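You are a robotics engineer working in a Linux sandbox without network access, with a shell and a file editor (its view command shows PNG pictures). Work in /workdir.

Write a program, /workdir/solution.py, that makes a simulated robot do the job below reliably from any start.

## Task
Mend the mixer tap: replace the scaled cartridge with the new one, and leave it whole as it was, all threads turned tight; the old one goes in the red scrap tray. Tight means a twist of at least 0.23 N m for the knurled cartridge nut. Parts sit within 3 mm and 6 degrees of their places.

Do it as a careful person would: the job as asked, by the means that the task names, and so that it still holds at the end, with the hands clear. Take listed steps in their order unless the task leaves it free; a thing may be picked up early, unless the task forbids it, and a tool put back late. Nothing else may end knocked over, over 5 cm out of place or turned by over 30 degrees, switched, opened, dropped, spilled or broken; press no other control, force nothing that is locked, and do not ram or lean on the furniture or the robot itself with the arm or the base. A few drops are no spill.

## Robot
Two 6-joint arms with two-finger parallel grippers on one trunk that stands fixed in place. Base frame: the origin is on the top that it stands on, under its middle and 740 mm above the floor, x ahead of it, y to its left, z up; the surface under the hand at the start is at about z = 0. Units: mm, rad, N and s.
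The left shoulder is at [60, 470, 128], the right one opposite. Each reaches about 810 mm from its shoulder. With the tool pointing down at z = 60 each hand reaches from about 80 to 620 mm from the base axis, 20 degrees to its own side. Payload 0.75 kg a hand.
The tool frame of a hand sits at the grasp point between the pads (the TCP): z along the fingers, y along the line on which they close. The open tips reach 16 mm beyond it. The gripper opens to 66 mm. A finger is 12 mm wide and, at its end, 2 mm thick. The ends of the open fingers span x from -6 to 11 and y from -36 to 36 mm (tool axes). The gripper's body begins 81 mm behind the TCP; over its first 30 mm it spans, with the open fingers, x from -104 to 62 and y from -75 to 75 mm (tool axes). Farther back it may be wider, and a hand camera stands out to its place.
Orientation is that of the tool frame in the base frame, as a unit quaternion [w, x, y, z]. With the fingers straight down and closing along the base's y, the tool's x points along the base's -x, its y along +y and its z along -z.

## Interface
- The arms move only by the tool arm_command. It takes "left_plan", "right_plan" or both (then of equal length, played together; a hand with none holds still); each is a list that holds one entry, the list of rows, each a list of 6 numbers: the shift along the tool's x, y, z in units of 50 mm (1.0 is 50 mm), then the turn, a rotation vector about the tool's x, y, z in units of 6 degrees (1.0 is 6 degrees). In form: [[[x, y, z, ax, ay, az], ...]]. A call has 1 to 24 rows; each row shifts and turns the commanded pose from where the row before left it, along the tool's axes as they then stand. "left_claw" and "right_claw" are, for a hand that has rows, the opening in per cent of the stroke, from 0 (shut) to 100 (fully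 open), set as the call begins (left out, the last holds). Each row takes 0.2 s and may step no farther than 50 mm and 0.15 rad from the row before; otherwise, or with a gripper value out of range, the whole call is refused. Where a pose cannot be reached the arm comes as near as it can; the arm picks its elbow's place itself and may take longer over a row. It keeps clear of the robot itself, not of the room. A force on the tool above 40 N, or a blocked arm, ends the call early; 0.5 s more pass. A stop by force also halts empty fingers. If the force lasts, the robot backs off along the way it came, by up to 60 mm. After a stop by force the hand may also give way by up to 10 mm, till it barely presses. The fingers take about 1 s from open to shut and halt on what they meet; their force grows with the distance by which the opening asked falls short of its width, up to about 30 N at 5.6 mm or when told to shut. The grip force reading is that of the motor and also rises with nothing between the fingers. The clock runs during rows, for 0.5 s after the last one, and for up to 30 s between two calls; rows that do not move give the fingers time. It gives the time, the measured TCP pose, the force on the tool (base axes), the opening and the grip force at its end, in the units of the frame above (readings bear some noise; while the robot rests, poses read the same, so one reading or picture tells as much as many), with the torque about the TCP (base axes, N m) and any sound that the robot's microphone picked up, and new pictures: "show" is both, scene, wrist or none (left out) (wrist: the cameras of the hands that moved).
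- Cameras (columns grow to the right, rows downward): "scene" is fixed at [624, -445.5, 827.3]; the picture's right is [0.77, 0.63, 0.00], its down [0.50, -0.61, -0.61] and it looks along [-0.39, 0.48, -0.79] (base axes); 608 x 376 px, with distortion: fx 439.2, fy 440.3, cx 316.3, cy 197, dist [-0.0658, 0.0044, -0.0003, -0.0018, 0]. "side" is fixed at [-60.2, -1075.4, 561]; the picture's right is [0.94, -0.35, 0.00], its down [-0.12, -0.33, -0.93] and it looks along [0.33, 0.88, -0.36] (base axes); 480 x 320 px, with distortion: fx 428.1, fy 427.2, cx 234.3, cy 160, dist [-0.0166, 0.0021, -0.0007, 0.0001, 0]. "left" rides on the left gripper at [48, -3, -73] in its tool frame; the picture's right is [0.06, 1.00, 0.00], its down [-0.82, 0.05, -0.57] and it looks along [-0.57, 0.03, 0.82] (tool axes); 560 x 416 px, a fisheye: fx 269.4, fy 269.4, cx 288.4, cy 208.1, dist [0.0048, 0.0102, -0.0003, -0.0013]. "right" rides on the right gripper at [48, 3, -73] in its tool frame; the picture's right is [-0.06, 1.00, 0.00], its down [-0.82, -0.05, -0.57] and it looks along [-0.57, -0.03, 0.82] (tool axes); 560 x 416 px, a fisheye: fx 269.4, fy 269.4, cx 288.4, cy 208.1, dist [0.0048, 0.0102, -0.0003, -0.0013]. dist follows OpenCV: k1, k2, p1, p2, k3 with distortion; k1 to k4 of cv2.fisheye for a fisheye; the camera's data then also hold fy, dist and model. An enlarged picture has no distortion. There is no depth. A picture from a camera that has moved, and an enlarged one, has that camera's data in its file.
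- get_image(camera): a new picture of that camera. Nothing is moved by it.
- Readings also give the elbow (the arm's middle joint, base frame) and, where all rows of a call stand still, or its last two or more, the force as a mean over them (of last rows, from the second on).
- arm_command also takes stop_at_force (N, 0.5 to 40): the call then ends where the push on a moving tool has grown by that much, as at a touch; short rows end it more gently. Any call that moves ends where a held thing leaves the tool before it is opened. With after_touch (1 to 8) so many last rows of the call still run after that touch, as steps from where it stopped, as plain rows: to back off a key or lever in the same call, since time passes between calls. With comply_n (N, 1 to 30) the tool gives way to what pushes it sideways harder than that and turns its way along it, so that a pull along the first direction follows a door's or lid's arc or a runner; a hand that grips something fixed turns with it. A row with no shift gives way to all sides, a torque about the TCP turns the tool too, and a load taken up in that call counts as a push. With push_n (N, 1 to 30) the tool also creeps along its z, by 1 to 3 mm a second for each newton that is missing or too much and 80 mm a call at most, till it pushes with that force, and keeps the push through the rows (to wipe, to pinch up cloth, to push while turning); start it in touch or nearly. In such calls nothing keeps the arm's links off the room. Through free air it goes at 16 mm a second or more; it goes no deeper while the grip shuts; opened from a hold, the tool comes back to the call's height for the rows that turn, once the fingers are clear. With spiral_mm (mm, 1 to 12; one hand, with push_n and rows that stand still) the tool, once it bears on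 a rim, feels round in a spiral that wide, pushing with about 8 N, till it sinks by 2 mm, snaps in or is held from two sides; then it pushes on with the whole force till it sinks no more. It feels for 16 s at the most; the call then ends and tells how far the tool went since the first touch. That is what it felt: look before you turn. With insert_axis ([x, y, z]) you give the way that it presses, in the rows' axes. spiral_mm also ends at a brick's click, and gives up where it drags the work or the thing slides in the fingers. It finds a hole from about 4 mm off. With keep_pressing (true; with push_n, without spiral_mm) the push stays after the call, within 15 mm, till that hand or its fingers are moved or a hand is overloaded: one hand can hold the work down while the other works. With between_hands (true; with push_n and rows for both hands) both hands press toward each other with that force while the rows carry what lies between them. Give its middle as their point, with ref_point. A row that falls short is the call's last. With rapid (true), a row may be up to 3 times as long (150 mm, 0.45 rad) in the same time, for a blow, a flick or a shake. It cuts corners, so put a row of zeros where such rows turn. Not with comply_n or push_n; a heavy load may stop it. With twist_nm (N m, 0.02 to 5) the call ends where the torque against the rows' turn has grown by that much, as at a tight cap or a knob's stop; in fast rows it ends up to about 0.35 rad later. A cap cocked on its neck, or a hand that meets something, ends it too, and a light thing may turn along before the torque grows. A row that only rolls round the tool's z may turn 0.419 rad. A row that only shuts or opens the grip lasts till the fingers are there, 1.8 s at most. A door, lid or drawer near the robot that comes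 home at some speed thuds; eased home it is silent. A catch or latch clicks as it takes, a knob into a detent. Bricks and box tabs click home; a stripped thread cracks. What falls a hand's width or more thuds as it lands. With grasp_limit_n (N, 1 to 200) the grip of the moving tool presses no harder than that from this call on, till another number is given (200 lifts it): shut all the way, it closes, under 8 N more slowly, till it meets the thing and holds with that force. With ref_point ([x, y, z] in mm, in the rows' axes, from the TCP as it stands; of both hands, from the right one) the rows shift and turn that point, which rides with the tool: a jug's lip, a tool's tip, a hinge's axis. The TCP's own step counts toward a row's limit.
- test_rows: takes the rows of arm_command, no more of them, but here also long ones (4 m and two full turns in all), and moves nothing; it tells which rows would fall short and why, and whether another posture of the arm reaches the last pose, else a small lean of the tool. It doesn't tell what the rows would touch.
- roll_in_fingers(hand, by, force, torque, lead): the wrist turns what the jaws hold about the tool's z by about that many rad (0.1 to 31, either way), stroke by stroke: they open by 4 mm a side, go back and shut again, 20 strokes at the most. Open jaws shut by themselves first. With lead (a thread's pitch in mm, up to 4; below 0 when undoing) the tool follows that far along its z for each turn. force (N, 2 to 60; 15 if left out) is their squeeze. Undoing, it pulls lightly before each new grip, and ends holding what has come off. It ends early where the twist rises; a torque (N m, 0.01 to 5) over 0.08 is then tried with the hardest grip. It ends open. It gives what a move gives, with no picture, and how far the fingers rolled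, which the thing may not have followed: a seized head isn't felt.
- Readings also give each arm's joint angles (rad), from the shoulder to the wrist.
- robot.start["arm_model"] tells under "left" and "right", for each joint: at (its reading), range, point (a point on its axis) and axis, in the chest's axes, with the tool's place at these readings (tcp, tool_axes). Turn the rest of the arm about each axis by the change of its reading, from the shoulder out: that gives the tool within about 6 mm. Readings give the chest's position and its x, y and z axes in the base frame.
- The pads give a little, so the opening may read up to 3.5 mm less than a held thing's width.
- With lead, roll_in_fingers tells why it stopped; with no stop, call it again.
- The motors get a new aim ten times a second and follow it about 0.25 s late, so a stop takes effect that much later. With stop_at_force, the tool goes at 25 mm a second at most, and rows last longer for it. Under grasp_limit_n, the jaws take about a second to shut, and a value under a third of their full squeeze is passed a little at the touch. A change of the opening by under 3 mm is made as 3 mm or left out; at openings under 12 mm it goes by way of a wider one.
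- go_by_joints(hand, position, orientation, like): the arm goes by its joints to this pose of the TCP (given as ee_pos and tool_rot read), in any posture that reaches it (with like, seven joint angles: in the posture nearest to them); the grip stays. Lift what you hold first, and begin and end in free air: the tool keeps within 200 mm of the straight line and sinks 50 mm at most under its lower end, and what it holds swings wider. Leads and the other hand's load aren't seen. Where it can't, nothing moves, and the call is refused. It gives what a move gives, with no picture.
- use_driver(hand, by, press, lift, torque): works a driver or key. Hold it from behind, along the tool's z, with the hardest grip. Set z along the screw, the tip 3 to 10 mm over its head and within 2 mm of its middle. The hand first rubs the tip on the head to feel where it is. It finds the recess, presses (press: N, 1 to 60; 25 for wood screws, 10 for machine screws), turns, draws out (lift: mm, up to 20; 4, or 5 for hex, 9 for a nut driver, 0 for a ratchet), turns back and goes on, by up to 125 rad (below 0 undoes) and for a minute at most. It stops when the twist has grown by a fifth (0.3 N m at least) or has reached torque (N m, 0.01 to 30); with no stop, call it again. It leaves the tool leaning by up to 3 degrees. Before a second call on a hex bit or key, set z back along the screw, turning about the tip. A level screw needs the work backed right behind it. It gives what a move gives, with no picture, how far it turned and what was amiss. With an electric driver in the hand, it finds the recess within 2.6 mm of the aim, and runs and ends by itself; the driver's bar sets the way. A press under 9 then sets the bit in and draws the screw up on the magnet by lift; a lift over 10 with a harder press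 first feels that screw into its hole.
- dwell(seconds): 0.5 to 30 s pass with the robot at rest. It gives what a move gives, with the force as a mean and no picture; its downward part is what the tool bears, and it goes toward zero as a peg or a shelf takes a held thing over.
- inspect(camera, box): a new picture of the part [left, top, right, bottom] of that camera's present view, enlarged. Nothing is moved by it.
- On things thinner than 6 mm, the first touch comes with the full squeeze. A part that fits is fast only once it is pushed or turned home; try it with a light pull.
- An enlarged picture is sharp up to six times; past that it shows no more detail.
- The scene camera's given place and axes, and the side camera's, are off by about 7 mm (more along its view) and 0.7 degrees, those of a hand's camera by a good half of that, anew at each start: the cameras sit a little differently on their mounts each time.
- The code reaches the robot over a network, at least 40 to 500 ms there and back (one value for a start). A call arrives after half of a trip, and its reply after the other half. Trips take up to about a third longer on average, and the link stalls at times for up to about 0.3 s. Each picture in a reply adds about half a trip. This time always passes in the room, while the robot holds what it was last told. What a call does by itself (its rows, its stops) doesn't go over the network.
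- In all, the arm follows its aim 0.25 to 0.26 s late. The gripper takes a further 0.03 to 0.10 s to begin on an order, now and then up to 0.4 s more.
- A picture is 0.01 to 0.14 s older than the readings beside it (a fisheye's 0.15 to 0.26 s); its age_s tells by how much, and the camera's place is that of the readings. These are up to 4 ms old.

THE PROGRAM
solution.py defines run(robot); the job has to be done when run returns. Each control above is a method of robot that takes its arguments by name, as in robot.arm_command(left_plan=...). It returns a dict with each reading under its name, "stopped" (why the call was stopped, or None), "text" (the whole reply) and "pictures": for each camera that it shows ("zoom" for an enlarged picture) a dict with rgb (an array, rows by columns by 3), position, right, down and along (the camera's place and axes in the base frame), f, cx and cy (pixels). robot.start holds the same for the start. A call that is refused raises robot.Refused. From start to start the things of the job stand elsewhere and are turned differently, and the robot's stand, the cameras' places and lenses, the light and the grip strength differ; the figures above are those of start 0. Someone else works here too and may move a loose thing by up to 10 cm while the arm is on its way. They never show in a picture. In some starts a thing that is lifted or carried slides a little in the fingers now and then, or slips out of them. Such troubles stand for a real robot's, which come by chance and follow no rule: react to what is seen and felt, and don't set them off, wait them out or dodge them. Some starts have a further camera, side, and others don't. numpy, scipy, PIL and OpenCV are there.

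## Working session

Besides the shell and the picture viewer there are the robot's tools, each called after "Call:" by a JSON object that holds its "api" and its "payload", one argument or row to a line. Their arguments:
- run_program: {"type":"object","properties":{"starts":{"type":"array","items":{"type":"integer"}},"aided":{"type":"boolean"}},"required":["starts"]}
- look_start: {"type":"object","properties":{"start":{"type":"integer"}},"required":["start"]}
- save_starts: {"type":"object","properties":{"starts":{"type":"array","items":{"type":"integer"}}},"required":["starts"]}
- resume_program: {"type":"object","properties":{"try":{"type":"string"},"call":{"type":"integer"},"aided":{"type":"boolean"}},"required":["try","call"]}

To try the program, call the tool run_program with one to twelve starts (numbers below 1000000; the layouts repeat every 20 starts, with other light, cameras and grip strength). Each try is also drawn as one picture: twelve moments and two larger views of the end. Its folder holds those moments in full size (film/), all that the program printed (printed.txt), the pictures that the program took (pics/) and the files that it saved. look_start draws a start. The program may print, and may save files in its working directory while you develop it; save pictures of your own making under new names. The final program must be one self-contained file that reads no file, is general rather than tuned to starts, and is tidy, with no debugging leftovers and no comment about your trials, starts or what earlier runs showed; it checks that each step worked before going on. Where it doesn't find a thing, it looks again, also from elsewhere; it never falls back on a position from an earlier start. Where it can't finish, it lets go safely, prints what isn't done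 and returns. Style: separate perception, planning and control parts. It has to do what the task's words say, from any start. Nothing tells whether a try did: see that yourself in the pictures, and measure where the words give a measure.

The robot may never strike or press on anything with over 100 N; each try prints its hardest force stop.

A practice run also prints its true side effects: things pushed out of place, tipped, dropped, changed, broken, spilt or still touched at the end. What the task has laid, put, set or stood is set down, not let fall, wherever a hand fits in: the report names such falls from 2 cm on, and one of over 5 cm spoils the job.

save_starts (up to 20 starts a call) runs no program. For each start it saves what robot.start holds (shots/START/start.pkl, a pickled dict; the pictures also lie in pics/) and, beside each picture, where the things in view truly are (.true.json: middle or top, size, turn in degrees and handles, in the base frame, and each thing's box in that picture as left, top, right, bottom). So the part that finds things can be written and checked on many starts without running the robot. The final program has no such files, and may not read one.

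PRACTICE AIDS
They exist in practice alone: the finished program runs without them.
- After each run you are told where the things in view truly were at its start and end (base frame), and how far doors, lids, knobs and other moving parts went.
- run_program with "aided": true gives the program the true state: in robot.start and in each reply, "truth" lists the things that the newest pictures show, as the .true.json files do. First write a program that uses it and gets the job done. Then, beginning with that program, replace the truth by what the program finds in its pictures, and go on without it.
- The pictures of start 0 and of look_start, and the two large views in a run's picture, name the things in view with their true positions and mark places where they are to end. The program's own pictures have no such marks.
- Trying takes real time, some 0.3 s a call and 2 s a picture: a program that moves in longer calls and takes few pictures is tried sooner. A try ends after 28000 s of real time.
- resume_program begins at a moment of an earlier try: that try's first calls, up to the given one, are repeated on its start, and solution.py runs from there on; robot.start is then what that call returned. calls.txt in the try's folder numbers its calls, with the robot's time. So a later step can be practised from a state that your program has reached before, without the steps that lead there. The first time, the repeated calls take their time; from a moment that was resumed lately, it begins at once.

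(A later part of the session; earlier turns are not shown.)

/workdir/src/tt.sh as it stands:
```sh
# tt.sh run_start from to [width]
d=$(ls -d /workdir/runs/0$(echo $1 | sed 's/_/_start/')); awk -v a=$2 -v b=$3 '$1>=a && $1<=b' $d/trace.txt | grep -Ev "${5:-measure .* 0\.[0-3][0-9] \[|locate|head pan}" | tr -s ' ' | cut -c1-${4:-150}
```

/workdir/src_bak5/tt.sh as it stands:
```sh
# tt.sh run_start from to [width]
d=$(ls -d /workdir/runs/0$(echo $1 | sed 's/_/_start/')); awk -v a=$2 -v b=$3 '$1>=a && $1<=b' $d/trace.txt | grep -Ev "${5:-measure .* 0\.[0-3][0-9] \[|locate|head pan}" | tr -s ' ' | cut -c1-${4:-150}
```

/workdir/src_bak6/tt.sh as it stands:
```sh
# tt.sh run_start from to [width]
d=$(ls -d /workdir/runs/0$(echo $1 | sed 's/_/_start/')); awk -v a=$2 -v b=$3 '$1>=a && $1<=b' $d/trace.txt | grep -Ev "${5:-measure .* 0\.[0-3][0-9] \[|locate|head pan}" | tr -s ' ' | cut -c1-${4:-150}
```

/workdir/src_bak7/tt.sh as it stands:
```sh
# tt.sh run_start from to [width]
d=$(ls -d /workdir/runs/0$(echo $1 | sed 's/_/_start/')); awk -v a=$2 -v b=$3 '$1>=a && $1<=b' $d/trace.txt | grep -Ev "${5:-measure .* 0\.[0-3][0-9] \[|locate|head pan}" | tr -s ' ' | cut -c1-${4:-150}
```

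Call:
{"api": "run_program", "payload": {
  "starts": [132,133,134,135,136,137,138,139,140,141,142,143]
}}

```text
start 132: the program ran to its end; ended at 746 s after 503 calls; force stops 0; side effects: none; picture: runs/055_start132/film.png
truly, at the start (base frame, mm): new cartridge middle [375.0, 217.0, 38.0], turned 170.0 degrees; cartridge cover middle [320.0, 30.0, 124.0], turned -90.0 degrees; mixer lever middle [291.0, 30.0, 156.0], turned -90.0 degrees; mixer scrap top [255.0, -175.0, 13.0], turned -90.0 degrees; basin mixer tap middle [292.0, 30.0, 63.0], turned -90.0 degrees; red scrap tray middle [255.0, -175.0, 20.0], turned -90.0 degrees; grey work board middle [310.0, 30.0, 11.0], turned -90.0 degrees; tap leaflet middle [578.0, 24.0, 133.0], turned -89.0 degrees
truly, at the end (base frame, mm): new cartridge middle [320.0, 31.0, 130.0], turned 91.0 degrees; cartridge cover middle [319.0, 32.0, 124.0], turned -90.0 degrees; mixer lever middle [291.0, 31.0, 156.0], turned -90.0 degrees; scaled cartridge middle [255.0, -174.0, 42.0], turned -120.0 degrees; mixer scrap top [255.0, -175.0, 13.0], turned -90.0 degrees; red scrap tray middle [255.0, -175.0, 20.0], turned -90.0 degrees; basin mixer tap middle [292.0, 31.0, 63.0], turned -90.0 degrees
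500 The tap is mended.
calls 504 pics 87 clock 746.3 real 1385 cpu 44

start 133: the program ran to its end; ended at 741 s after 517 calls; force stops 0; side effects: none; picture: runs/055_start133/film.png
truly, at the start (base frame, mm): new cartridge middle [410.0, 56.0, 38.0], turned 136.0 degrees; cartridge cover middle [320.0, 30.0, 124.0], turned -90.0 degrees; mixer lever middle [291.0, 30.0, 156.0], turned -90.0 degrees; mixer scrap top [255.0, -175.0, 13.0], turned -90.0 degrees; basin mixer tap middle [292.0, 30.0, 63.0], turned -90.0 degrees; red scrap tray middle [255.0, -175.0, 20.0], turned -90.0 degrees; grey work board middle [310.0, 30.0, 11.0], turned -90.0 degrees; tap leaflet middle [581.0, 38.0, 133.0], turned -90.0 degrees
truly, at the end (base frame, mm): new cartridge middle [322.0, 32.0, 130.0], turned 0.0 degrees; cartridge cover middle [322.0, 31.0, 124.0], turned -91.0 degrees; mixer lever middle [293.0, 32.0, 156.0], turned -91.0 degrees; scaled cartridge middle [256.0, -176.0, 42.0], turned -90.0 degrees; mixer scrap top [255.0, -174.0, 13.0], turned -90.0 degrees; red scrap tray middle [255.0, -174.0, 20.0], turned -90.0 degrees
397 Trouble: the cover is not where it was
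514 The tap is mended.
calls 518 pics 91 clock 740.5 real 1382 cpu 46

start 134: the program ran to its end; ended at 753 s after 504 calls; force stops 0; side effects: none; picture: runs/055_start134/film.png
truly, at the start (base frame, mm): new cartridge middle [196.0, 178.0, 38.0], turned -100.0 degrees; cartridge cover middle [220.0, -20.0, 124.0], turned -90.0 degrees; mixer lever middle [191.0, -20.0, 156.0], turned -90.0 degrees; mixer scrap top [155.0, -225.0, 13.0], turned -90.0 degrees; basin mixer tap middle [192.0, -20.0, 63.0], turned -90.0 degrees; tap leaflet middle [481.0, 21.0, 133.0], turned -91.0 degrees; grey work board middle [210.0, -20.0, 11.0], turned -90.0 degrees; red scrap tray middle [155.0, -225.0, 20.0], turned -90.0 degrees
truly, at the end (base frame, mm): new cartridge middle [220.0, -21.0, 130.0], turned -179.0 degrees; cartridge cover middle [220.0, -20.0, 124.0], turned -90.0 degrees; knurled cartridge nut middle [220.0, -21.0, 121.0], turned 94.0 degrees; mixer lever middle [191.0, -21.0, 156.0], turned -90.0 degrees; scaled cartridge middle [156.0, -227.0, 42.0], turned 29.0 degrees; mixer scrap top [155.0, -225.0, 13.0], turned -90.0 degrees; red scrap tray middle [155.0, -225.0, 20.0], turned -90.0 degrees
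501 The tap is mended.
calls 505 pics 87 clock 753.3 real 1399 cpu 42

start 135: the program ran to its end; ended at 751 s after 513 calls; force stops 0; side effects: none; picture: runs/055_start135/film.png
truly, at the start (base frame, mm): new cartridge middle [415.0, -1.0, 38.0], turned 121.0 degrees; cartridge cover middle [320.0, 30.0, 124.0], turned -90.0 degrees; mixer lever middle [291.0, 30.0, 156.0], turned -90.0 degrees; mixer scrap top [255.0, -175.0, 13.0], turned -90.0 degrees; red scrap tray middle [255.0, -175.0, 20.0], turned -90.0 degrees; basin mixer tap middle [292.0, 30.0, 63.0], turned -90.0 degrees; grey work board middle [310.0, 30.0, 11.0], turned -90.0 degrees; tap leaflet middle [585.0, 49.0, 133.0], turned -92.0 degrees
truly, at the end (base frame, mm): new cartridge middle [320.0, 31.0, 130.0], turned 179.0 degrees; cartridge cover middle [320.0, 31.0, 124.0], turned -90.0 degrees; mixer lever middle [292.0, 31.0, 156.0], turned -90.0 degrees; scaled cartridge middle [255.0, -173.0, 42.0], turned -120.0 degrees; mixer scrap top [255.0, -174.0, 13.0], turned -90.0 degrees; red scrap tray middle [255.0, -174.0, 20.0], turned -90.0 degrees; basin mixer tap middle [292.0, 31.0, 63.0], turned -91.0 degrees
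510 The tap is mended.
calls 514 pics 87 clock 751.3 real 1386 cpu 44

start 136: the program ran to its end; ended at 717 s after 514 calls; force stops 0; side effects: none; picture: runs/055_start136/film.png
truly, at the start (base frame, mm): new cartridge middle [317.0, 202.0, 38.0], turned -78.0 degrees; cartridge cover middle [320.0, 30.0, 124.0], turned -90.0 degrees; mixer lever middle [291.0, 30.0, 156.0], turned -90.0 degrees; mixer scrap top [255.0, -175.0, 13.0], turned -90.0 degrees; basin mixer tap middle [292.0, 30.0, 63.0], turned -90.0 degrees; red scrap tray middle [255.0, -175.0, 20.0], turned -90.0 degrees; grey work board middle [310.0, 30.0, 11.0], turned -90.0 degrees; tap leaflet middle [591.0, 32.0, 133.0], turned -90.0 degrees
truly, at the end (base frame, mm): new cartridge middle [320.0, 31.0, 130.0], turned -90.0 degrees; cartridge cover middle [319.0, 30.0, 124.0], turned -89.0 degrees; mixer lever middle [291.0, 30.0, 156.0], turned -90.0 degrees; scaled cartridge middle [255.0, -175.0, 42.0], turned -120.0 degrees; mixer scrap top [255.0, -175.0, 13.0], turned -90.0 degrees; red scrap tray middle [255.0, -175.0, 20.0], turned -90.0 degrees
511 The tap is mended.
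calls 515 pics 87 clock 717.2 real 1341 cpu 43

start 137: the program ran to its end; ended at 820 s after 493 calls; force stops 0; side effects: none; picture: runs/055_start137/film.png
truly, at the start (base frame, mm): new cartridge middle [338.0, 257.0, 38.0], turned 165.0 degrees; cartridge cover middle [320.0, 80.0, 124.0], turned -90.0 degrees; mixer lever middle [291.0, 80.0, 156.0], turned -90.0 degrees; mixer scrap top [255.0, -125.0, 13.0], turned -90.0 degrees; basin mixer tap middle [292.0, 80.0, 63.0], turned -90.0 degrees; grey work board middle [310.0, 80.0, 11.0], turned -90.0 degrees; tap leaflet middle [598.0, 111.0, 133.0], turned -91.0 degrees
truly, at the end (base frame, mm): new cartridge middle [321.0, 80.0, 130.0], turned 88.0 degrees; cartridge cover middle [320.0, 80.0, 124.0], turned -91.0 degrees; mixer lever middle [291.0, 81.0, 156.0], turned -91.0 degrees; scaled cartridge middle [255.0, -102.0, 42.0], turned -60.0 degrees; mixer scrap top [255.0, -125.0, 13.0], turned -90.0 degrees; basin mixer tap middle [292.0, 81.0, 63.0], turned -91.0 degrees; tap leaflet middle [598.0, 111.0, 133.0], turned -91.0 degrees; red scrap tray middle [255.0, -125.0, 20.0], turned -90.0 degrees; grey work board middle [310.0, 80.0, 11.0], turned -90.0 degrees
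490 The tap is mended.
calls 494 pics 87 clock 819.4 real 1473 cpu 42

start 138: the program ran to its end; ended at 1017 s after 514 calls; force stops 0; side effects: none; picture: runs/055_start138/film.png
truly, at the start (base frame, mm): new cartridge middle [171.0, 96.0, 38.0], turned 135.0 degrees; cartridge cover middle [220.0, -20.0, 124.0], turned -90.0 degrees; mixer lever middle [191.0, -20.0, 156.0], turned -90.0 degrees; mixer scrap top [155.0, -225.0, 13.0], turned -90.0 degrees; basin mixer tap middle [192.0, -20.0, 63.0], turned -90.0 degrees; red scrap tray middle [155.0, -225.0, 20.0], turned -90.0 degrees; tap leaflet middle [483.0, -51.0, 133.0], turned -90.0 degrees; grey work board middle [210.0, -20.0, 11.0], turned -90.0 degrees
truly, at the end (base frame, mm): new cartridge middle [222.0, -21.0, 130.0], turned 179.0 degrees; cartridge cover middle [221.0, -22.0, 124.0], turned -90.0 degrees; mixer lever middle [192.0, -21.0, 156.0], turned -91.0 degrees; scaled cartridge middle [156.0, -226.0, 42.0], turned 29.0 degrees; mixer scrap top [155.0, -226.0, 13.0], turned -90.0 degrees; red scrap tray middle [155.0, -226.0, 20.0], turned -90.0 degrees; tap leaflet middle [483.0, -51.0, 133.0], turned -90.0 degrees
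511 The tap is mended.
calls 515 pics 87 clock 1016.8 real 1693 cpu 43

start 139: the program ran to its end; ended at 803 s after 560 calls; force stops 0; side effects: none; picture: runs/055_start139/film.png
truly, at the start (base frame, mm): new cartridge middle [372.0, 190.0, 38.0], turned 88.0 degrees; cartridge cover middle [370.0, -20.0, 124.0], turned -90.0 degrees; mixer lever middle [341.0, -20.0, 156.0], turned -90.0 degrees; mixer scrap top [305.0, -225.0, 13.0], turned -90.0 degrees; basin mixer tap middle [342.0, -20.0, 63.0], turned -90.0 degrees; red scrap tray middle [305.0, -225.0, 20.0], turned -90.0 degrees; grey work board middle [360.0, -20.0, 11.0], turned -90.0 degrees; tap leaflet middle [633.0, -36.0, 133.0], turned -91.0 degrees
truly, at the end (base frame, mm): new cartridge middle [371.0, -21.0, 130.0], turned -2.0 degrees; cartridge cover middle [371.0, -21.0, 124.0], turned -88.0 degrees; knurled cartridge nut middle [371.0, -21.0, 121.0], turned 60.0 degrees; mixer lever middle [342.0, -21.0, 156.0], turned -91.0 degrees; scaled cartridge middle [304.0, -226.0, 42.0], turned -150.0 degrees; mixer scrap top [305.0, -226.0, 13.0], turned -90.0 degrees; red scrap tray middle [305.0, -226.0, 20.0], turned -90.0 degrees
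23 Trouble: the lever slipped out of the fingers
557 The tap is mended.
calls 561 pics 94 clock 803.5 real 1486 cpu 48

start 140: the program ran to its end; ended at 851 s after 561 calls; force stops 2, the hardest at 40 N; side effects: none; picture: runs/055_start140/film.png
truly, at the start (base frame, mm): new cartridge middle [387.0, 181.0, 38.0], turned 24.0 degrees; cartridge cover middle [370.0, -20.0, 124.0], turned -90.0 degrees; mixer lever middle [341.0, -20.0, 156.0], turned -90.0 degrees; mixer scrap top [305.0, -225.0, 13.0], turned -90.0 degrees; basin mixer tap middle [342.0, -20.0, 63.0], turned -90.0 degrees; red scrap tray middle [305.0, -225.0, 20.0], turned -90.0 degrees; grey work board middle [360.0, -20.0, 11.0], turned -90.0 degrees; tap leaflet middle [639.0, -6.0, 133.0], turned -90.0 degrees
truly, at the end (base frame, mm): new cartridge middle [373.0, -21.0, 130.0], turned -92.0 degrees; cartridge cover middle [374.0, -21.0, 124.0], turned -92.0 degrees; knurled cartridge nut middle [374.0, -21.0, 121.0], turned -175.0 degrees; mixer lever middle [345.0, -22.0, 156.0], turned -87.0 degrees; scaled cartridge middle [303.0, -223.0, 42.0], turned -150.0 degrees; mixer scrap top [305.0, -225.0, 13.0], turned -90.0 degrees; red scrap tray middle [305.0, -225.0, 20.0], turned -90.0 degrees
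279 Trouble: the nut is not where it was
558 The tap is mended.
calls 562 pics 96 clock 850.7 real 1572 cpu 56

start 141: the program ran to its end; ended at 919 s after 492 calls; force stops 0; side effects: none; picture: runs/055_start141/film.png
truly, at the start (base frame, mm): new cartridge middle [359.0, 194.0, 38.0], turned -32.0 degrees; cartridge cover middle [320.0, 30.0, 124.0], turned -90.0 degrees; mixer lever middle [291.0, 30.0, 156.0], turned -90.0 degrees; mixer scrap top [255.0, -175.0, 13.0], turned -90.0 degrees; basin mixer tap middle [292.0, 30.0, 63.0], turned -90.0 degrees; red scrap tray middle [255.0, -175.0, 20.0], turned -90.0 degrees; grey work board middle [310.0, 30.0, 11.0], turned -90.0 degrees; tap leaflet middle [579.0, -10.0, 133.0], turned -90.0 degrees
truly, at the end (base frame, mm): new cartridge middle [320.0, 31.0, 130.0], turned 90.0 degrees; cartridge cover middle [319.0, 31.0, 124.0], turned -90.0 degrees; mixer lever middle [291.0, 31.0, 156.0], turned -90.0 degrees; scaled cartridge middle [255.0, -177.0, 42.0], turned -151.0 degrees; mixer scrap top [255.0, -174.0, 13.0], turned -90.0 degrees; red scrap tray middle [255.0, -174.0, 20.0], turned -90.0 degrees
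489 The tap is mended.
calls 493 pics 87 clock 919.2 real 1614 cpu 46

start 142: the program ran to its end; ended at 900 s after 517 calls; force stops 0; side effects: none; picture: runs/055_start142/film.png
truly, at the start (base frame, mm): new cartridge middle [357.0, 95.0, 38.0], turned -152.0 degrees; cartridge cover middle [370.0, -20.0, 124.0], turned -90.0 degrees; mixer lever middle [341.0, -20.0, 156.0], turned -90.0 degrees; mixer scrap top [305.0, -225.0, 13.0], turned -90.0 degrees; red scrap tray middle [305.0, -225.0, 20.0], turned -90.0 degrees; basin mixer tap middle [342.0, -20.0, 63.0], turned -90.0 degrees; grey work board middle [360.0, -20.0, 11.0], turned -90.0 degrees; tap leaflet middle [612.0, -2.0, 133.0], turned -90.0 degrees
truly, at the end (base frame, mm): new cartridge middle [370.0, -21.0, 130.0], turned 179.0 degrees; cartridge cover middle [369.0, -20.0, 124.0], turned -90.0 degrees; knurled cartridge nut middle [370.0, -20.0, 121.0], turned 77.0 degrees; mixer lever middle [341.0, -21.0, 156.0], turned -89.0 degrees; scaled cartridge middle [305.0, -225.0, 42.0], turned -120.0 degrees; mixer scrap top [305.0, -225.0, 13.0], turned -90.0 degrees; red scrap tray middle [305.0, -225.0, 20.0], turned -90.0 degrees
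514 The tap is mended.
calls 518 pics 89 clock 899.4 real 1558 cpu 43

start 143: the program ran to its end; ended at 705 s after 494 calls; force stops 0; side effects: none; picture: runs/055_start143/film.png
truly, at the start (base frame, mm): new cartridge middle [301.0, 169.0, 38.0], turned 121.0 degrees; cartridge cover middle [270.0, 30.0, 124.0], turned -90.0 degrees; mixer lever middle [241.0, 30.0, 156.0], turned -90.0 degrees; mixer scrap top [205.0, -175.0, 13.0], turned -90.0 degrees; basin mixer tap middle [242.0, 30.0, 63.0], turned -90.0 degrees; red scrap tray middle [205.0, -175.0, 20.0], turned -90.0 degrees; grey work board middle [260.0, 30.0, 11.0], turned -90.0 degrees; tap leaflet middle [523.0, -12.0, 133.0], turned -89.0 degrees
truly, at the end (base frame, mm): new cartridge middle [269.0, 30.0, 130.0], turned 90.0 degrees; cartridge cover middle [269.0, 31.0, 124.0], turned -93.0 degrees; mixer lever middle [241.0, 31.0, 156.0], turned -91.0 degrees; scaled cartridge middle [202.0, -174.0, 42.0], turned -150.0 degrees; mixer scrap top [205.0, -174.0, 13.0], turned -90.0 degrees; red scrap tray middle [205.0, -174.0, 20.0], turned -90.0 degrees
491 The tap is mended.
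calls 495 pics 87 clock 704.9 real 1355 cpu 40
```

```bash
cd /workdir/src; ls; wc -l a_geo.py b_see.py b_shapes.py b_scene.py c_chain.py d_arm.py e_job.py; python3 rep.py 55 | head -120
```

```text
a_geo.py
b_scene.py
b_see.py
b_shapes.py
c_chain.py
crop.py
d_arm.py
dbg.py
e_job.py
ed.py
fo.py
k1.py
k2.py
k3.py
k4.py
lg.py
mk.sh
mx.sh
my.sh
old
rep.py
sh.py
t1.py
t10.py
t11.py
t12.py
t13.py
t14.py
t15.py
t16.py
t17.py
t18.py
t19.py
t2.py
t20.py
t21.py
t22.py
t23.py
t24.py
t25.py
t26.py
t27.py
t28.py
t29.py
t3.py
t30.py
t31.py
t4.py
t5.py
t6.py
t7.py
t8.py
t9.py
t_lib.py
tr.py
tt.sh
x1.py
x10.py
x11.py
x2.py
x3.py
x4.py
x5.py
x6.py
x8.py
x9.py
  100 a_geo.py
  273 b_see.py
   82 b_shapes.py
  204 b_scene.py
  242 c_chain.py
  194 d_arm.py
  491 e_job.py
 1586 total
== 132
   500 PRINT The tap is mended.
   twists 0.19 0.32 0.38 0.44 | bear ['-22'] | low 
== 133
   397 PRINT Trouble: the cover is not where it was
   514 PRINT The tap is mended.
   twists 0.15 0.33 0.44 | bear ['-22'] | low 6:new cartridge 0.56 6:new cartridge 0.50 6:new cartridge 0.48 402:cover 0.46 402:cover 0.48 402:cover 0.51 402:cover 0.55
== 134
   501 PRINT The tap is mended.
   twists 0.20 0.38 0.39 | bear ['-18'] | low 3:scrap tray 0.44 3:scrap tray 0.52
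== 135
   510 PRINT The tap is mended.
   twists 0.20 0.34 0.41 | bear ['-16'] | low 
== 136
   2 follow_tap(camera)
   511 PRINT The tap is mended.
   twists 0.20 0.32 0.37 0.42 | bear ['-14'] | low 2:tap 0.56 6:new cartridge 0.41
== 137
   490 PRINT The tap is mended.
   twists 0.15 0.25 0.33 0.43 | bear ['-16'] | low 3:scrap tray 0.45
== 138
   511 PRINT The tap is mended.
   twists 0.25 0.36 0.40 | bear ['-20'] | low 3:scrap tray 0.47 3:scrap tray 0.45 6:new cartridge 0.45
== 139
   23 PRINT Trouble: the lever slipped out of the fingers
   557 PRINT The tap is mended.
   twists 0.20 0.31 0.43 | bear ['-20'] | low 6:new cartridge 0.54 6:new cartridge 0.46 28:lever 0.51 28:lever 0.51 28:lever 0.43 28:lever 0.48 97:cover 0.49 97:cover 0.45
== 140
   2 follow_tap(camera)
   5 follow_tap(camera)
   279 PRINT Trouble: the nut is not where it was
   519 !! the left tool went since the first touch: [0.2, -0.3, -0.6]
   519 press(6) {'spiral_mm': 3} [ 3.5 -1.7 147. ] y3 t2.7
   558 PRINT The tap is mended.
   twists 0.32 0.35 0.43 | bear ['-20'] | low 2:tap 0.41 2:tap 0.50 5:tap 0.54 5:tap 0.54 6:new cartridge 0.41 172:nut 0.41 172:nut 0.51 172:nut 0.46 172:nut 0.47 185:nut 0.54 271:nut 0.50 289:nut 0.50
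== 141
   2 follow_tap(camera)
   5 follow_tap(camera)
   489 PRINT The tap is mended.
   twists 0.22 0.33 0.37 0.42 | bear ['-16'] | low 2:tap 0.47 2:tap 0.46 5:tap 0.47 5:tap 0.46 6:new cartridge 0.41
== 142
   11 follow_tap(camera)
   469 follow_tap(camera)
   514 PRINT The tap is mended.
   twists 0.20 0.29 0.41 0.45 | bear ['-16'] | low 6:new cartridge 0.42 392:nut 0.45 395:nut 0.57
== 143
   464 !! the left tool went since the first touch: [2.7, -3.9, -12.6] | stopped in row 8 (left hand): it sank and bears again, or is held from two sides
   464 press(6) {'spiral_mm': 3} [ 1.3 -0.2 145.6] y-1 t1.0
   491 PRINT The tap is mended.
   twists 0.22 0.30 0.37 0.44 | bear ['-18'] | low 3:scrap tray 0.47 3:scrap tray 0.47 206:scrap tray 0.50
```

```bash
cd /workdir/src; cat e_job.py
```

```text
# ----------------------------------------------------------------------------------------------------------------------
# Control: the job
# ----------------------------------------------------------------------------------------------------------------------

STANDING = [3, 3, 0, 0, 0, 2]
MOUNTED = [1, 1, 2, 0.02, 0.02, 0.05]
THREADED = [0.3, 0.3, 1.5, 0, 0, 0]
CLAMPED = [0.8, 0.8, 0.3, 0, 0, 0.3]
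HELD = [1.5, 0.5, 1.5, 0.01, 0.04, 0.02]
THREAD, STROKE, TIGHT = 19.0, 5.4, 0.40


class Job:
    """wound is the angle by which the nut is turned onto its thread, which is THREAD long."""

    def __init__(self, robot):
        self.robot, self.scene, self.hands = robot, Scene(), []
        self.wound, self.tugs = THREAD, 0

    # Looking

    def locate_hands(self, reply, board):
        """Makes hands that take the board to be at this pose, and scores how well their own pictures agree."""
        scene, score = Scene(), 0
        hands = [Hand(self.robot, side, inverse(board), reply) for side in ("left", "right")]
        for hand in hands:
            hand.camera.pose, reading = find_mount(hand.lens, hand.camera.pose, hand.opening), hand.pose
            if hand.camera.pose is None:
                return 0, hands
            found = scene.locate_anew(hand.camera, hand.view(reply["pictures"][hand.side]))
            score += found[scene.board][1] + found[scene.tap][1] - 4 * np.linalg.norm(gap(hand.pose, reading)[:3])
            hand.learn(True)
        return score, hands

    def survey(self):
        """Finds the board and where the hands truly are. For a further try the hands turn their cameras another way."""
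        reply = self.robot.start
        for swing in (0, 4, -8, 12, -16):
            if swing:
                rows = [[[0, 0, 0, 0, 0, int(np.sign(swing))]] * abs(swing) + [[0] * 6] * 3]
                reply = self.robot.arm_command(left_plan=rows, right_plan=rows, show="both")
            boards = [find_board(View(picture)) for picture in reply["pictures"].values()]
            tries = [self.locate_hands(reply, board) for board in boards if board is not None]
            score, hands = max(tries + [(0, [])], key=lambda entry: entry[0])
            if score > 250:
                self.hands = hands
                return
        raise Fatal("the cameras do not show the tap on its board")

    def look(self, hand, focus=None, wide=True):
        """Takes pictures, an enlarged one if there is a thing to focus on, and corrects the hand's pose by them."""
        hand.settle()
        scene, views = self.scene, [hand.wide_view()] if wide else []
        if focus:
            views.append(hand.close_view(carry(focus.placed, 20 * UP), 100 if focus is scene.tray else 70))
        found = scene.locate(hand.camera, views, 3 if wide else 1.5)
        if wide and found[scene.board][0] < 0.6:
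            found = scene.locate_anew(hand.camera, views[0])
        share, count = found[scene.tap]
        if wide and share < 0.6 and count > 100 * share and scene.follow_tap(hand.camera, views[0]):
            found = scene.locate(hand.camera, views)
        hand.learn(wide and found[scene.board][1] > 60)
        return views

    def sees(self, hand, thing, spread, wide=False):
        """Measures the thing anew; tells whether it is about where it was thought to be."""
        share = self.scene.measure(hand.camera, self.look(hand, thing, wide), thing, spread)
        hand.learn(False)
        return share >= FOUND or not wide and self.sees(hand, thing, spread, True)

    def check_load(self, hand, wide=False):
        """Measures how the load sits in the fingers, also if it has slid or swung in them."""
        part = hand.load
        if not self.sees(hand, part, HELD if part.sides != 4 else HELD[:5] + [0], wide):
            swings = [frame(turn([0, angle, 0]), PADS) @ frame(position=-PADS) @ part.pose
                      for angle in steps(0.5, 0.125)]
            if not self.scene.best_of(hand.camera, self.look(hand, part), part, swings, [4, 0.5, 4, 0.01, 0.06, 0]):
                raise Trouble(f"the {part.name} has shifted in the fingers")
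            hand.learn(False)

    def seek(self, hand, thing):
        view, radius = self.look(hand)[0], 75 if thing.sides > 2 else 120
        return any(self.scene.recognise(hand.camera, hand.close_view(place, radius), thing, place)
                   for place in self.scene.likely_places(hand.camera, view, thing))

    def seek_on_tap(self, hand, part):
        """Tells whether the part lies on the tap, straight or askew."""
        scene, before = self.scene, part.pose
        self.travel(hand, hand.over(scene.tap.pose[:3, 3], 215, 0.35))
        part.attach(scene.tap)
        part.pose = upright((part.seat + part.entry) / 2 * UP, yaw_of(part.pose))
        scene.things.append(part)
        poses = [nudged(part.pose, tilt) for tilt in grid(about_x=steps(0.2, 0.2), about_y=steps(0.2, 0.2))]
        if scene.best_of(hand.camera, self.look(hand, part), part, poses, [2, 2, 6, 0.08, 0.08, 0.2]):
            return True
        scene.forget(part)
        part.pose = before
        return False

    def find(self, thing):
        """Searches for a thing whose place is not known, first from where the hands are and then from elsewhere."""
        scene = self.scene
        if thing in scene.things:
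            return
        hands = sorted(self.hands, key=lambda hand: hand.parked)
        if scene.over_tap(thing) and self.seek_on_tap(hands[0], thing):
            return
        if any(self.seek(hand, thing) for hand in hands if not hand.parked and hand.pose[2, 3] > 170):
            return
        last, points = thing.pose[:3, 3], grid([-190, -60, 70], [-250, -100, 100, 250])[:, :3]
        for point in [last] + sorted(points, key=lambda point: np.linalg.norm(point - last)):
            hand = self.hand_near(point)
            self.travel(hand, plan_view(hand, point), 66 if hand.load is None else None)
            if self.seek(hand, thing):
                return
        raise Fatal(f"the {thing.name} is nowhere to be seen")

    # Moving

    def hand_near(self, point):
        """The hand that reaches over the point with the less stretched arm."""
        def stretch(hand):
            joints, miss = hand.chain.solve(hand.over(point, 160))
            return miss / 50 - joints[2]

        return min(self.hands, key=stretch)

    def park(self, hand):
        if not hand.parked:
            shoulder = hand.chain.points[0]
            goal = pointing_down([shoulder[0] + 330, shoulder[1] - 40 * np.sign(shoulder[1]), 240])
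            hand.follow(plan_path(self.scene, hand, goal))
            hand.parked = True

    def travel(self, hand, goal, opening=None):
        for other in self.hands:
            if other is not hand:
                self.park(other)
        hand.parked = False
        stopped = hand.follow(plan_path(self.scene, hand, goal), opening)
        if stopped:
            raise Trouble(f"the {hand.name} was stopped on its way: {stopped}")

    def back_off(self, hand):
        """Raises the hand till it, and what it holds, is clear of what stands around; tells whether it got there."""
        others, rise = [thing for thing in self.scene.things if thing is not hand.load], max(0, 80 - hand.pose[2, 3])
        while rise < 120 and clearance(carry(raised(hand.pose, rise), hand.outline()), others) < 20:
            rise += 5
        return not rise or hand.creep(raised((hand.load or hand).placed, rise), 12)

    # Handling parts

    def approach(self, hand, part, grip):
        """Brings the open fingers round the part. The grip counts as failed till they are there."""
        planned, spread = resting(part) @ grip.pose, MOUNTED if part.parent is self.scene.tap else STANDING
        part.failed_grips.append(planned)
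        self.travel(hand, raised(planned, lift_from(part, part.parent, self.scene)), opening_for(grip.width))
        for wide, height, pace, tolerance in ((True, 18, 20, 3), (False, 0, 6, 1.0)):
            if not self.sees(hand, part, spread, wide):
                self.scene.forget(part)
                raise Trouble(f"the {part.name} is not where it was")
            goal = resting(part) @ grip.pose
            if np.abs(gap(goal, planned) / np.repeat([12, 0.4], 3)).max() > 1:
                raise Trouble(f"the {part.name} has moved")
            if not hand.creep(raised(goal, height), pace, tolerance):
                raise Trouble(f"the fingers were held up on their way round the {part.name}")
        part.failed_grips.pop()

    def pick(self, part, places):
        """Takes the part with a grip that suits one of the places, and lifts it clear; gives the hand."""
        scene, plan = self.scene, plan_grip(self.scene, self.hands, part, resting(part), places)
        if plan is None:
            scene.forget(part)
            raise Trouble(f"no hand can take the {part.name} from where it is")
        hand, grip = plan
        self.approach(hand, part, grip)
        hand.set_fingers(0)
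        if abs(hand.opening - grip.width) > 2:
            raise Trouble(f"the fingers did not close squarely on the {part.name}")
        holder, start, before = part.parent, part.placed, part.pose
        part.attach(hand)
        hand.load, part.width, part.laid = part, grip.width, False
        for each in self.hands:
            each.heard = ""
        if part.sides == 4 or holder is not scene.tap:  # the pads centre a loose part, and square up a square stem
            held, rotation = carry(grip.pose, PADS), grip.pose[:3, :3].T if part.sides == 4 else part.pose[:3, :3]
            part.pose = frame(rotation, carry(part.pose, held) * [1, 0, 1] - rotation @ held)
        loose, pace = (self.loosen(hand, start), 10) if holder is scene.tap else (True, 30)
        if loose and hand.creep(raised(start, lift_from(part, holder, scene)), pace):
            return hand
        hand.creep(raised(part.placed, min(0, start[2, 3] + 4 - part.placed[2, 3])), 6)
        self.let_go(hand, holder)
        part.pose = before
        raise Trouble(f"the {part.name} does not come free")

    def loosen(self, hand, start):
        """Starts the load off the tap; tells whether it comes. A lever that is snapped on needs a tug."""
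        if hand.load is not self.scene.lever:
            return hand.creep(raised(start, 6), 4)
        hand.bear(6)
        if hand.load.placed[2, 3] > start[2, 3] + 4:
            return True
        self.tugs += 1
        hand.tug(min(25 + 25 * self.tugs, 120))
        hand.bear(0)
        return "pop" in hand.heard or hand.load.placed[2, 3] > start[2, 3] + 25

    def let_go(self, hand, holder):
        part, hand.load, part.laid = hand.load, None, True
        part.attach(holder if holder is self.scene.tap else None)
        hand.set_fingers(opening_for(part.width))

    def bring_over(self, hand, places):
        """Carries the load to above the best of the places; gives that place."""
        scene, part = self.scene, hand.load
        holder, pose = plan_place(scene, hand, part, Grip(inverse(part.pose), part.width), places)[1]
        self.travel(hand, raised(holder.placed @ pose, lift_from(part, holder, scene)) @ inverse(part.pose))
        return holder, pose

    def set_down(self, hand, holder, pose):
        """Lowers the load to its place, lets it go and takes the hand away."""
        lift = lift_from(hand.load, holder, self.scene)
        if holder is self.scene.tap:
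            self.insert(hand, pose)
        else:
            hand.creep(raised(holder.placed @ pose, 14), 25)
            hand.creep(raised(holder.placed @ pose, -0.5), 6)
        self.let_go(hand, holder)
        hand.creep(raised(hand.pose, 18), 9)
        hand.creep(raised(hand.pose, lift - 18), 40)

    def insert(self, hand, pose):
        """Lowers the held part onto the tap, feeling for the way in if it meets a rim."""
        part, tap = hand.load, self.scene.tap

        def goal(height):
            return tap.placed @ raised(pose, height - part.seat)

        for again in (False, True):
            hand.creep(goal(part.entry + 10), 8)
            self.check_load(hand, again)
            hand.creep(goal(part.entry + 3), 3, 0.6)
            if not hand.creep(goal(part.rest + 0.5), 3) and part.placed[2, 3] > part.rest + 2.5:
                hand.press(6, spiral_mm=3)
            if part.placed[2, 3] < part.rest + 3.5:
                return
        raise Trouble(f"the {part.name} does not go into its place")

    def move(self, part, places):
        """Takes the part to the best of the places, each a holder and a pose in its frame, and sees it there."""
        scene, hand = self.scene, self.pick(part, places)
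        holder, pose = self.bring_over(hand, places)
        if holder is scene.tray and not self.sees(hand, holder, STANDING, wide=True):
            scene.forget(holder)
            self.find(holder)
            holder, pose = self.bring_over(hand, places)
            self.sees(hand, holder, STANDING, wide=True)
        self.check_load(hand, wide=holder is not scene.tray)
        self.set_down(hand, holder, pose)
        if 0.1 < tilt_of(pose) < 1.4:  # let go on its edge, the part drops onto its foot and is sought anew
            scene.forget(part)
        elif not self.sees(hand, part, MOUNTED if holder is scene.tap else STANDING):
            scene.forget(part)
            raise Trouble(f"the {part.name} is not where it was put")

    def stand_up(self, part):
        """Sets a part that has fallen over upright again, in several moves if that cannot be done in one."""
        for limit in range(70, 200, 30):
            self.find(part)
            if part.stands:
                return
            self.move(part, plan_stand_up(self.scene, self.hands, part, limit))
        raise Trouble(f"the {part.name} still lies on its side")

    # Turning the nut

    def see_nut(self, hand):
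        nut = self.scene.nut
        nut.pose = upright(np.interp(self.wound, [0, THREAD], [nut.rest, nut.seat]) * UP)
        if not self.sees(hand, nut, THREADED, wide=True):
            self.scene.forget(nut)
            raise Trouble("the nut is not where its thread would have it")

    def over_nut(self):
        """Brings the nearer hand over the nut, with its fingers straight down."""
        scene, hand = self.scene, self.hand_near(self.scene.tap.pose[:3, 3])
        self.travel(hand, hand.over(scene.tap.pose[:3, 3], 200, 0.2), 66)
        self.see_nut(hand)
        self.travel(hand, hand.over(scene.tap.pose[:3, 3], 160))
        return hand

    def grip_nut(self, hand, wrist, offset):
        """Grips the nut anew with the last joint at this angle, the nut's axis offset mm from that of the joint."""
        nut = self.scene.nut
        if hand.opening < 50:
            hand.set_fingers(54)
        hand.roll(wrist - hand.wrist, 0.4)
        self.see_nut(hand)
        heading = yaw_of(hand.pose @ inverse(pointing_down((0, 0, 0))))
        grip = grip_on(nut.holds[0], heading, 0, np.array([offset, 0, PADS[2]]))
        hand.creep(upright(nut.placed[:3, 3]) @ grip.pose, 6, 0.6)
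        hand.set_fingers(0)
        if abs(hand.opening - nut.width) > 2:
            raise Trouble("the fingers did not close on the nut")

    def turn_nut(self, hand, angle, pace, **options):
        before = hand.wrist
        stopped = hand.roll(angle, pace, **options)
        self.wound -= hand.wrist - before
        if hand.opening < self.scene.nut.width - 4:
            raise Trouble("the nut slipped out of the fingers")
        return stopped

    def leave_nut(self, hand):
        hand.set_fingers(66)
        hand.roll(-hand.wrist, 0.4)
        hand.creep(raised(hand.pose, 25), 15)

    def unscrew(self):
        nut = self.scene.nut
        self.wound = min(self.wound, np.interp(nut.pose[2, 3] - 1.5, [nut.seat, nut.rest], [THREAD, 0]))
        hand = self.over_nut()
        if self.wound > THREAD - 0.3:
            self.grip_nut(hand, -0.2, PADS[0])
            self.turn_nut(hand, 0.4, 0.05)
        for _ in range(max(1, int(np.ceil((self.wound + 2) / STROKE)))):
            self.grip_nut(hand, -STROKE / 2, 0.5)
            self.turn_nut(hand, STROKE, 0.25)
        self.leave_nut(hand)
        nut.pose = upright(nut.rest * UP)

    def run_down(self, hand):
        """Turns the nut on under a light push till it meets resistance, slowly near the end of its thread."""
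        for _ in range(6):
            self.grip_nut(hand, STROKE / 2, 0.5)
            hand.bear(-2)
            brisk = np.clip(THREAD - 1.3 - self.wound, 0, STROKE)
            if (self.turn_nut(hand, -brisk, 0.12, twist_nm=0.15)
                    or self.turn_nut(hand, brisk - STROKE, 0.03, twist_nm=0.12)):
                return
        raise Trouble("the nut does not take on its thread")

    # The steps

    def take_off(self, part):
        scene = self.scene
        self.find(part)
        if part.parent is scene.tap:
            if part is scene.nut and part.pose[2, 3] < part.rest + 1:
                self.unscrew()
            self.move(part, plan_spots(scene, self.hands, part, turned([np.eye(4)], part.turns)))

    def scrap(self):
        scene = self.scene
        self.find(scene.tray)
        self.find(scene.old)
        if not (scene.old.laid and scene.in_tray(carry(scene.old.placed, 20 * UP))):
            stances = turned([np.eye(4)] if scene.old.stands else scene.old.lying)
            self.move(scene.old, [(scene.tray, raised(stance, TRAY_FLOOR)) for stance in stances])

    def put_on(self, part):
        scene = self.scene
        if scene.sits(part):
            return
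        if part is scene.nut:
            self.wound = 0.0
        self.stand_up(part)
        self.move(part, [(scene.tap, upright(part.seat * UP, yaw)) for yaw in part.turns])
        if not scene.sits(part):
            raise Trouble(f"the {part.name} does not sit in its place")
        part.pose = upright(part.rest * UP, yaw_of(part.pose))

    def tighten(self):
        """Tightens the nut till the wrist reads TIGHT, which leaves room for the friction in that reading."""
        scene, nut, twists = self.scene, self.scene.nut, [0.0]
        if nut not in scene.things or not scene.sits(scene.new):
            self.take_off(nut)
        self.put_on(scene.new)
        self.put_on(nut)
        hand = self.over_nut()
        self.run_down(hand)
        self.grip_nut(hand, 0.3, PADS[0])
        while len(twists) < 24 and np.mean(twists[-2:]) < TIGHT - 0.02 * sum(twist > 0.3 for twist in twists):
            self.turn_nut(hand, -0.025, 0.025)
            twists.append(hand.twist)
        self.leave_nut(hand)
        if max(twists) < 0.3:
            raise Trouble("the nut is not tight yet")
        if not self.sees(hand, nut, THREADED) or nut.pose[2, 3] > nut.seat + 2:
            scene.forget(nut)
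            raise Trouble("the nut has jammed above its seat")
        nut.pose, self.wound = upright(nut.seat * UP), THREAD
        if self.sees(hand, scene.new, CLAMPED) and not scene.sits(scene.new):
            raise Trouble("the cartridge has turned under the nut")

    def press_home(self):
        """Presses on the lever's hub with the fingertips till it snaps onto the stem."""
        scene, lever, hand = self.scene, self.scene.lever, self.hand_near(self.scene.tap.pose[:3, 3])

        def over_hub(height, lean):
            tips = frame(position=[9 if lean else 4, 0, 16.5])
            return hand.over(scene.tap.pose[:3, 3], lever.seat + lever.height + height, lean) @ inverse(tips)

        def snapped():
            return any("snap" in each.heard for each in self.hands)

        self.put_on(lever)
        if snapped():
            return
        lean = min(np.radians([0, 4, 8]), key=lambda lean: hand.chain.strain([over_hub(8, lean)]) + 60 * lean)
        self.travel(hand, over_hub(25, 2 * lean), 66)
        self.sees(hand, lever, MOUNTED, wide=True)
        hand.set_fingers(14)
        hand.creep(over_hub(3, lean), 8, 1.0)
        for force in range(6, 30, 2):
            if hand.bear(-force) or snapped():
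                break
        hand.bear(0)
        hand.creep(over_hub(25, 2 * lean), 15)
        hand.set_fingers(66)
        if not self.sees(hand, lever, MOUNTED):
            scene.forget(lever)
        if not snapped():
            raise Trouble("the lever has not snapped home")

    # The course of the job

    def recover(self):
        """Brings the hands into free air and sets down what they still hold. What sticks on the tap is left there."""
        for hand in self.hands:
            part = hand.load
            if part and (hand.opening < part.width - 4 or not self.back_off(hand) and self.scene.over_tap(part)):
                self.scene.forget(part)
                hand.load = None
            if not hand.parked and not hand.load:
                hand.set_fingers(min(66, hand.opening + 25))
                self.back_off(hand)
        for hand in self.hands:
            if hand.load:
                part = hand.load
                easiest = min(part.stances, key=lambda stance: (stance @ inverse(part.pose))[2, 2])
                self.set_down(hand, *self.bring_over(hand, plan_spots(self.scene, [hand], part, turned([easiest]))))
                self.scene.forget(part)

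    def attempt(self, step, *arguments):
        for again in range(6):
            try:
                if again:
                    self.recover()
                return step(*arguments)
            except Trouble as trouble:
                print("Trouble:", trouble)
        raise Fatal("too many tries")

    def withdraw(self):
        self.recover()
        for hand in self.hands:
            self.park(hand)

    def run(self):
        scene = self.scene
        plan = [("finding the tap", self.survey),
                ("finding the scrap tray", self.find, scene.tray),
                ("finding the new cartridge", self.find, scene.new),
                ("taking the lever off", self.take_off, scene.lever),
                ("taking the cover off", self.take_off, scene.cover),
                ("taking the nut off", self.take_off, scene.nut),
                ("scrapping the old cartridge", self.scrap),
                ("fitting the new cartridge", self.put_on, scene.new),
                ("putting the nut on", self.put_on, scene.nut),
                ("tightening the nut", self.tighten),
                ("putting the cover on", self.put_on, scene.cover),
                ("putting the lever on", self.put_on, scene.lever),
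                ("pressing the lever home", self.press_home)]
        try:
            while plan:
                self.attempt(*plan[0][1:])
                plan.pop(0)
            print("The tap is mended.")
        except Fatal as reason:
            print(f"Giving up: {reason}. Not done:", ", ".join(step[0] for step in plan))
        try:
            self.attempt(self.withdraw)
        except Fatal:
            print("The hands could not be withdrawn.")


def run(robot):
    Job(robot).run()
```

```bash
cd /workdir/src; sh tt.sh 55_140 500 562 170; ls ../runs/055_140* | head; cat ../runs/055_140*/printed.txt | tail -5 | cut -c1-300
```

```text
501 creep [ 3.6 -1.2 162. ] True: 1.5/7/2.1 0.5/4/2.8 2.2/-2/0.9 0.6/-1/0.2 0.4/-2/0.3
518 creep [ 3.6 -1.2 145.5] False: 0.4/14/0.3 0.9/14/0.5 1.3/9/0.5 1.8/7/0.8 1.4/4/0.8 1.5/3/0.8 1.2/2/1.1 1.3/2/1.4 1.2/2/1.7 1.1/2/1.7 1.1/2/1.8 1.1/2/1.9 1.1/2/2.0[F10
519 !! the left tool went since the first touch: [0.2, -0.3, -0.6]
519 press(6) {'spiral_mm': 3} [ 3.5 -1.7 147. ] y3 t2.7
520 set_fingers(64) -> 64.1 at [ 0.8 1.4 156.9]
526 creep [ 0.8 1.4 174.9] True: 0.0/-18/0.0 1.8/-14/0.7 1.6/-2/0.2 0.7/-2/0.5 0.7/-3/0.6 0.8/-2/0.8 1.2/-1/0.9
527 creep [ 1.4 2.4 196. ] True: 0.0/-22/0.0 1.1/0/0.7
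529 measure lever 0.79 [ 3.8 -1.6 145.9] y3 t0.4 d[ 0.3 0.1 -1.1 2.1 1.4 0.6]
529 press_home()
534 travel(right hand,[ 6. 2.1 210.3],66) miss [ 1.2 0.6 1.7 0.5 0. -0.2] q [ 0.98 0.49 0.97 -0. 1.37 0. ]
537 measure lever 0.84 [ 3.4 -1.3 145.7] y3 t0.7 d[ 0.1 -0.1 0.7 0.4 -0.5 -0.1]
538 set_fingers(14) -> 13.7 at [ 5.5 0.8 209.2]
542 creep [ 7.2 4.2 187.6] True: 3.8/22/8.2 3.8/14/1.3 0.5/7/1.0 1.3/0/1.4 0.7/-1/1.5
543 bear(-6) [ 7.5 4.2 184.5] F7
544 bear(-8) [ 7.6 4.3 184.3] F21
545 bear(-10) [ 7.5 4. 184.2] F18
546 bear(-12) [ 7.5 3.7 184.2] F26
547 bear(-14) [ 7.6 3.4 184.3] F25
548 bear(-16) [ 7.7 3.3 184.2] F31
549 bear(-18) [ 7.6 3.1 184.1] F26
550 !! heard: snap | stopped in row 2 (right hand): the force on the tool passed its limit at 40 N (the readings are from after the stop); the commanded pose is now the m
550 bear(-20) [ 7.9 3.1 183.8] F2
551 bear(0) [ 7.9 3.1 183.9] F2
555 creep [ 5.7 2.2 210.3] True: 2.4/-26/8.3 2.7/-17/1.9 0.1/-4/0.9 1.5/-3/0.6 0.3/2/1.5
556 set_fingers(66) -> 65.5 at [ 5.6 2.8 214.9]
558 measure lever 0.89 [ 3.3 -1.5 144.7] y3 t0.6 d[-0.1 -0.3 -1. 0.1 0.1 -0.3]
558 PRINT The tap is mended.
558 recover()
559 set_fingers(66) -> 65.5 at [ 5.5 1.9 215.6]ls: cannot access '../runs/055_140*': No such file or directory
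cat: '../runs/055_140*/printed.txt': No such file or directory
```

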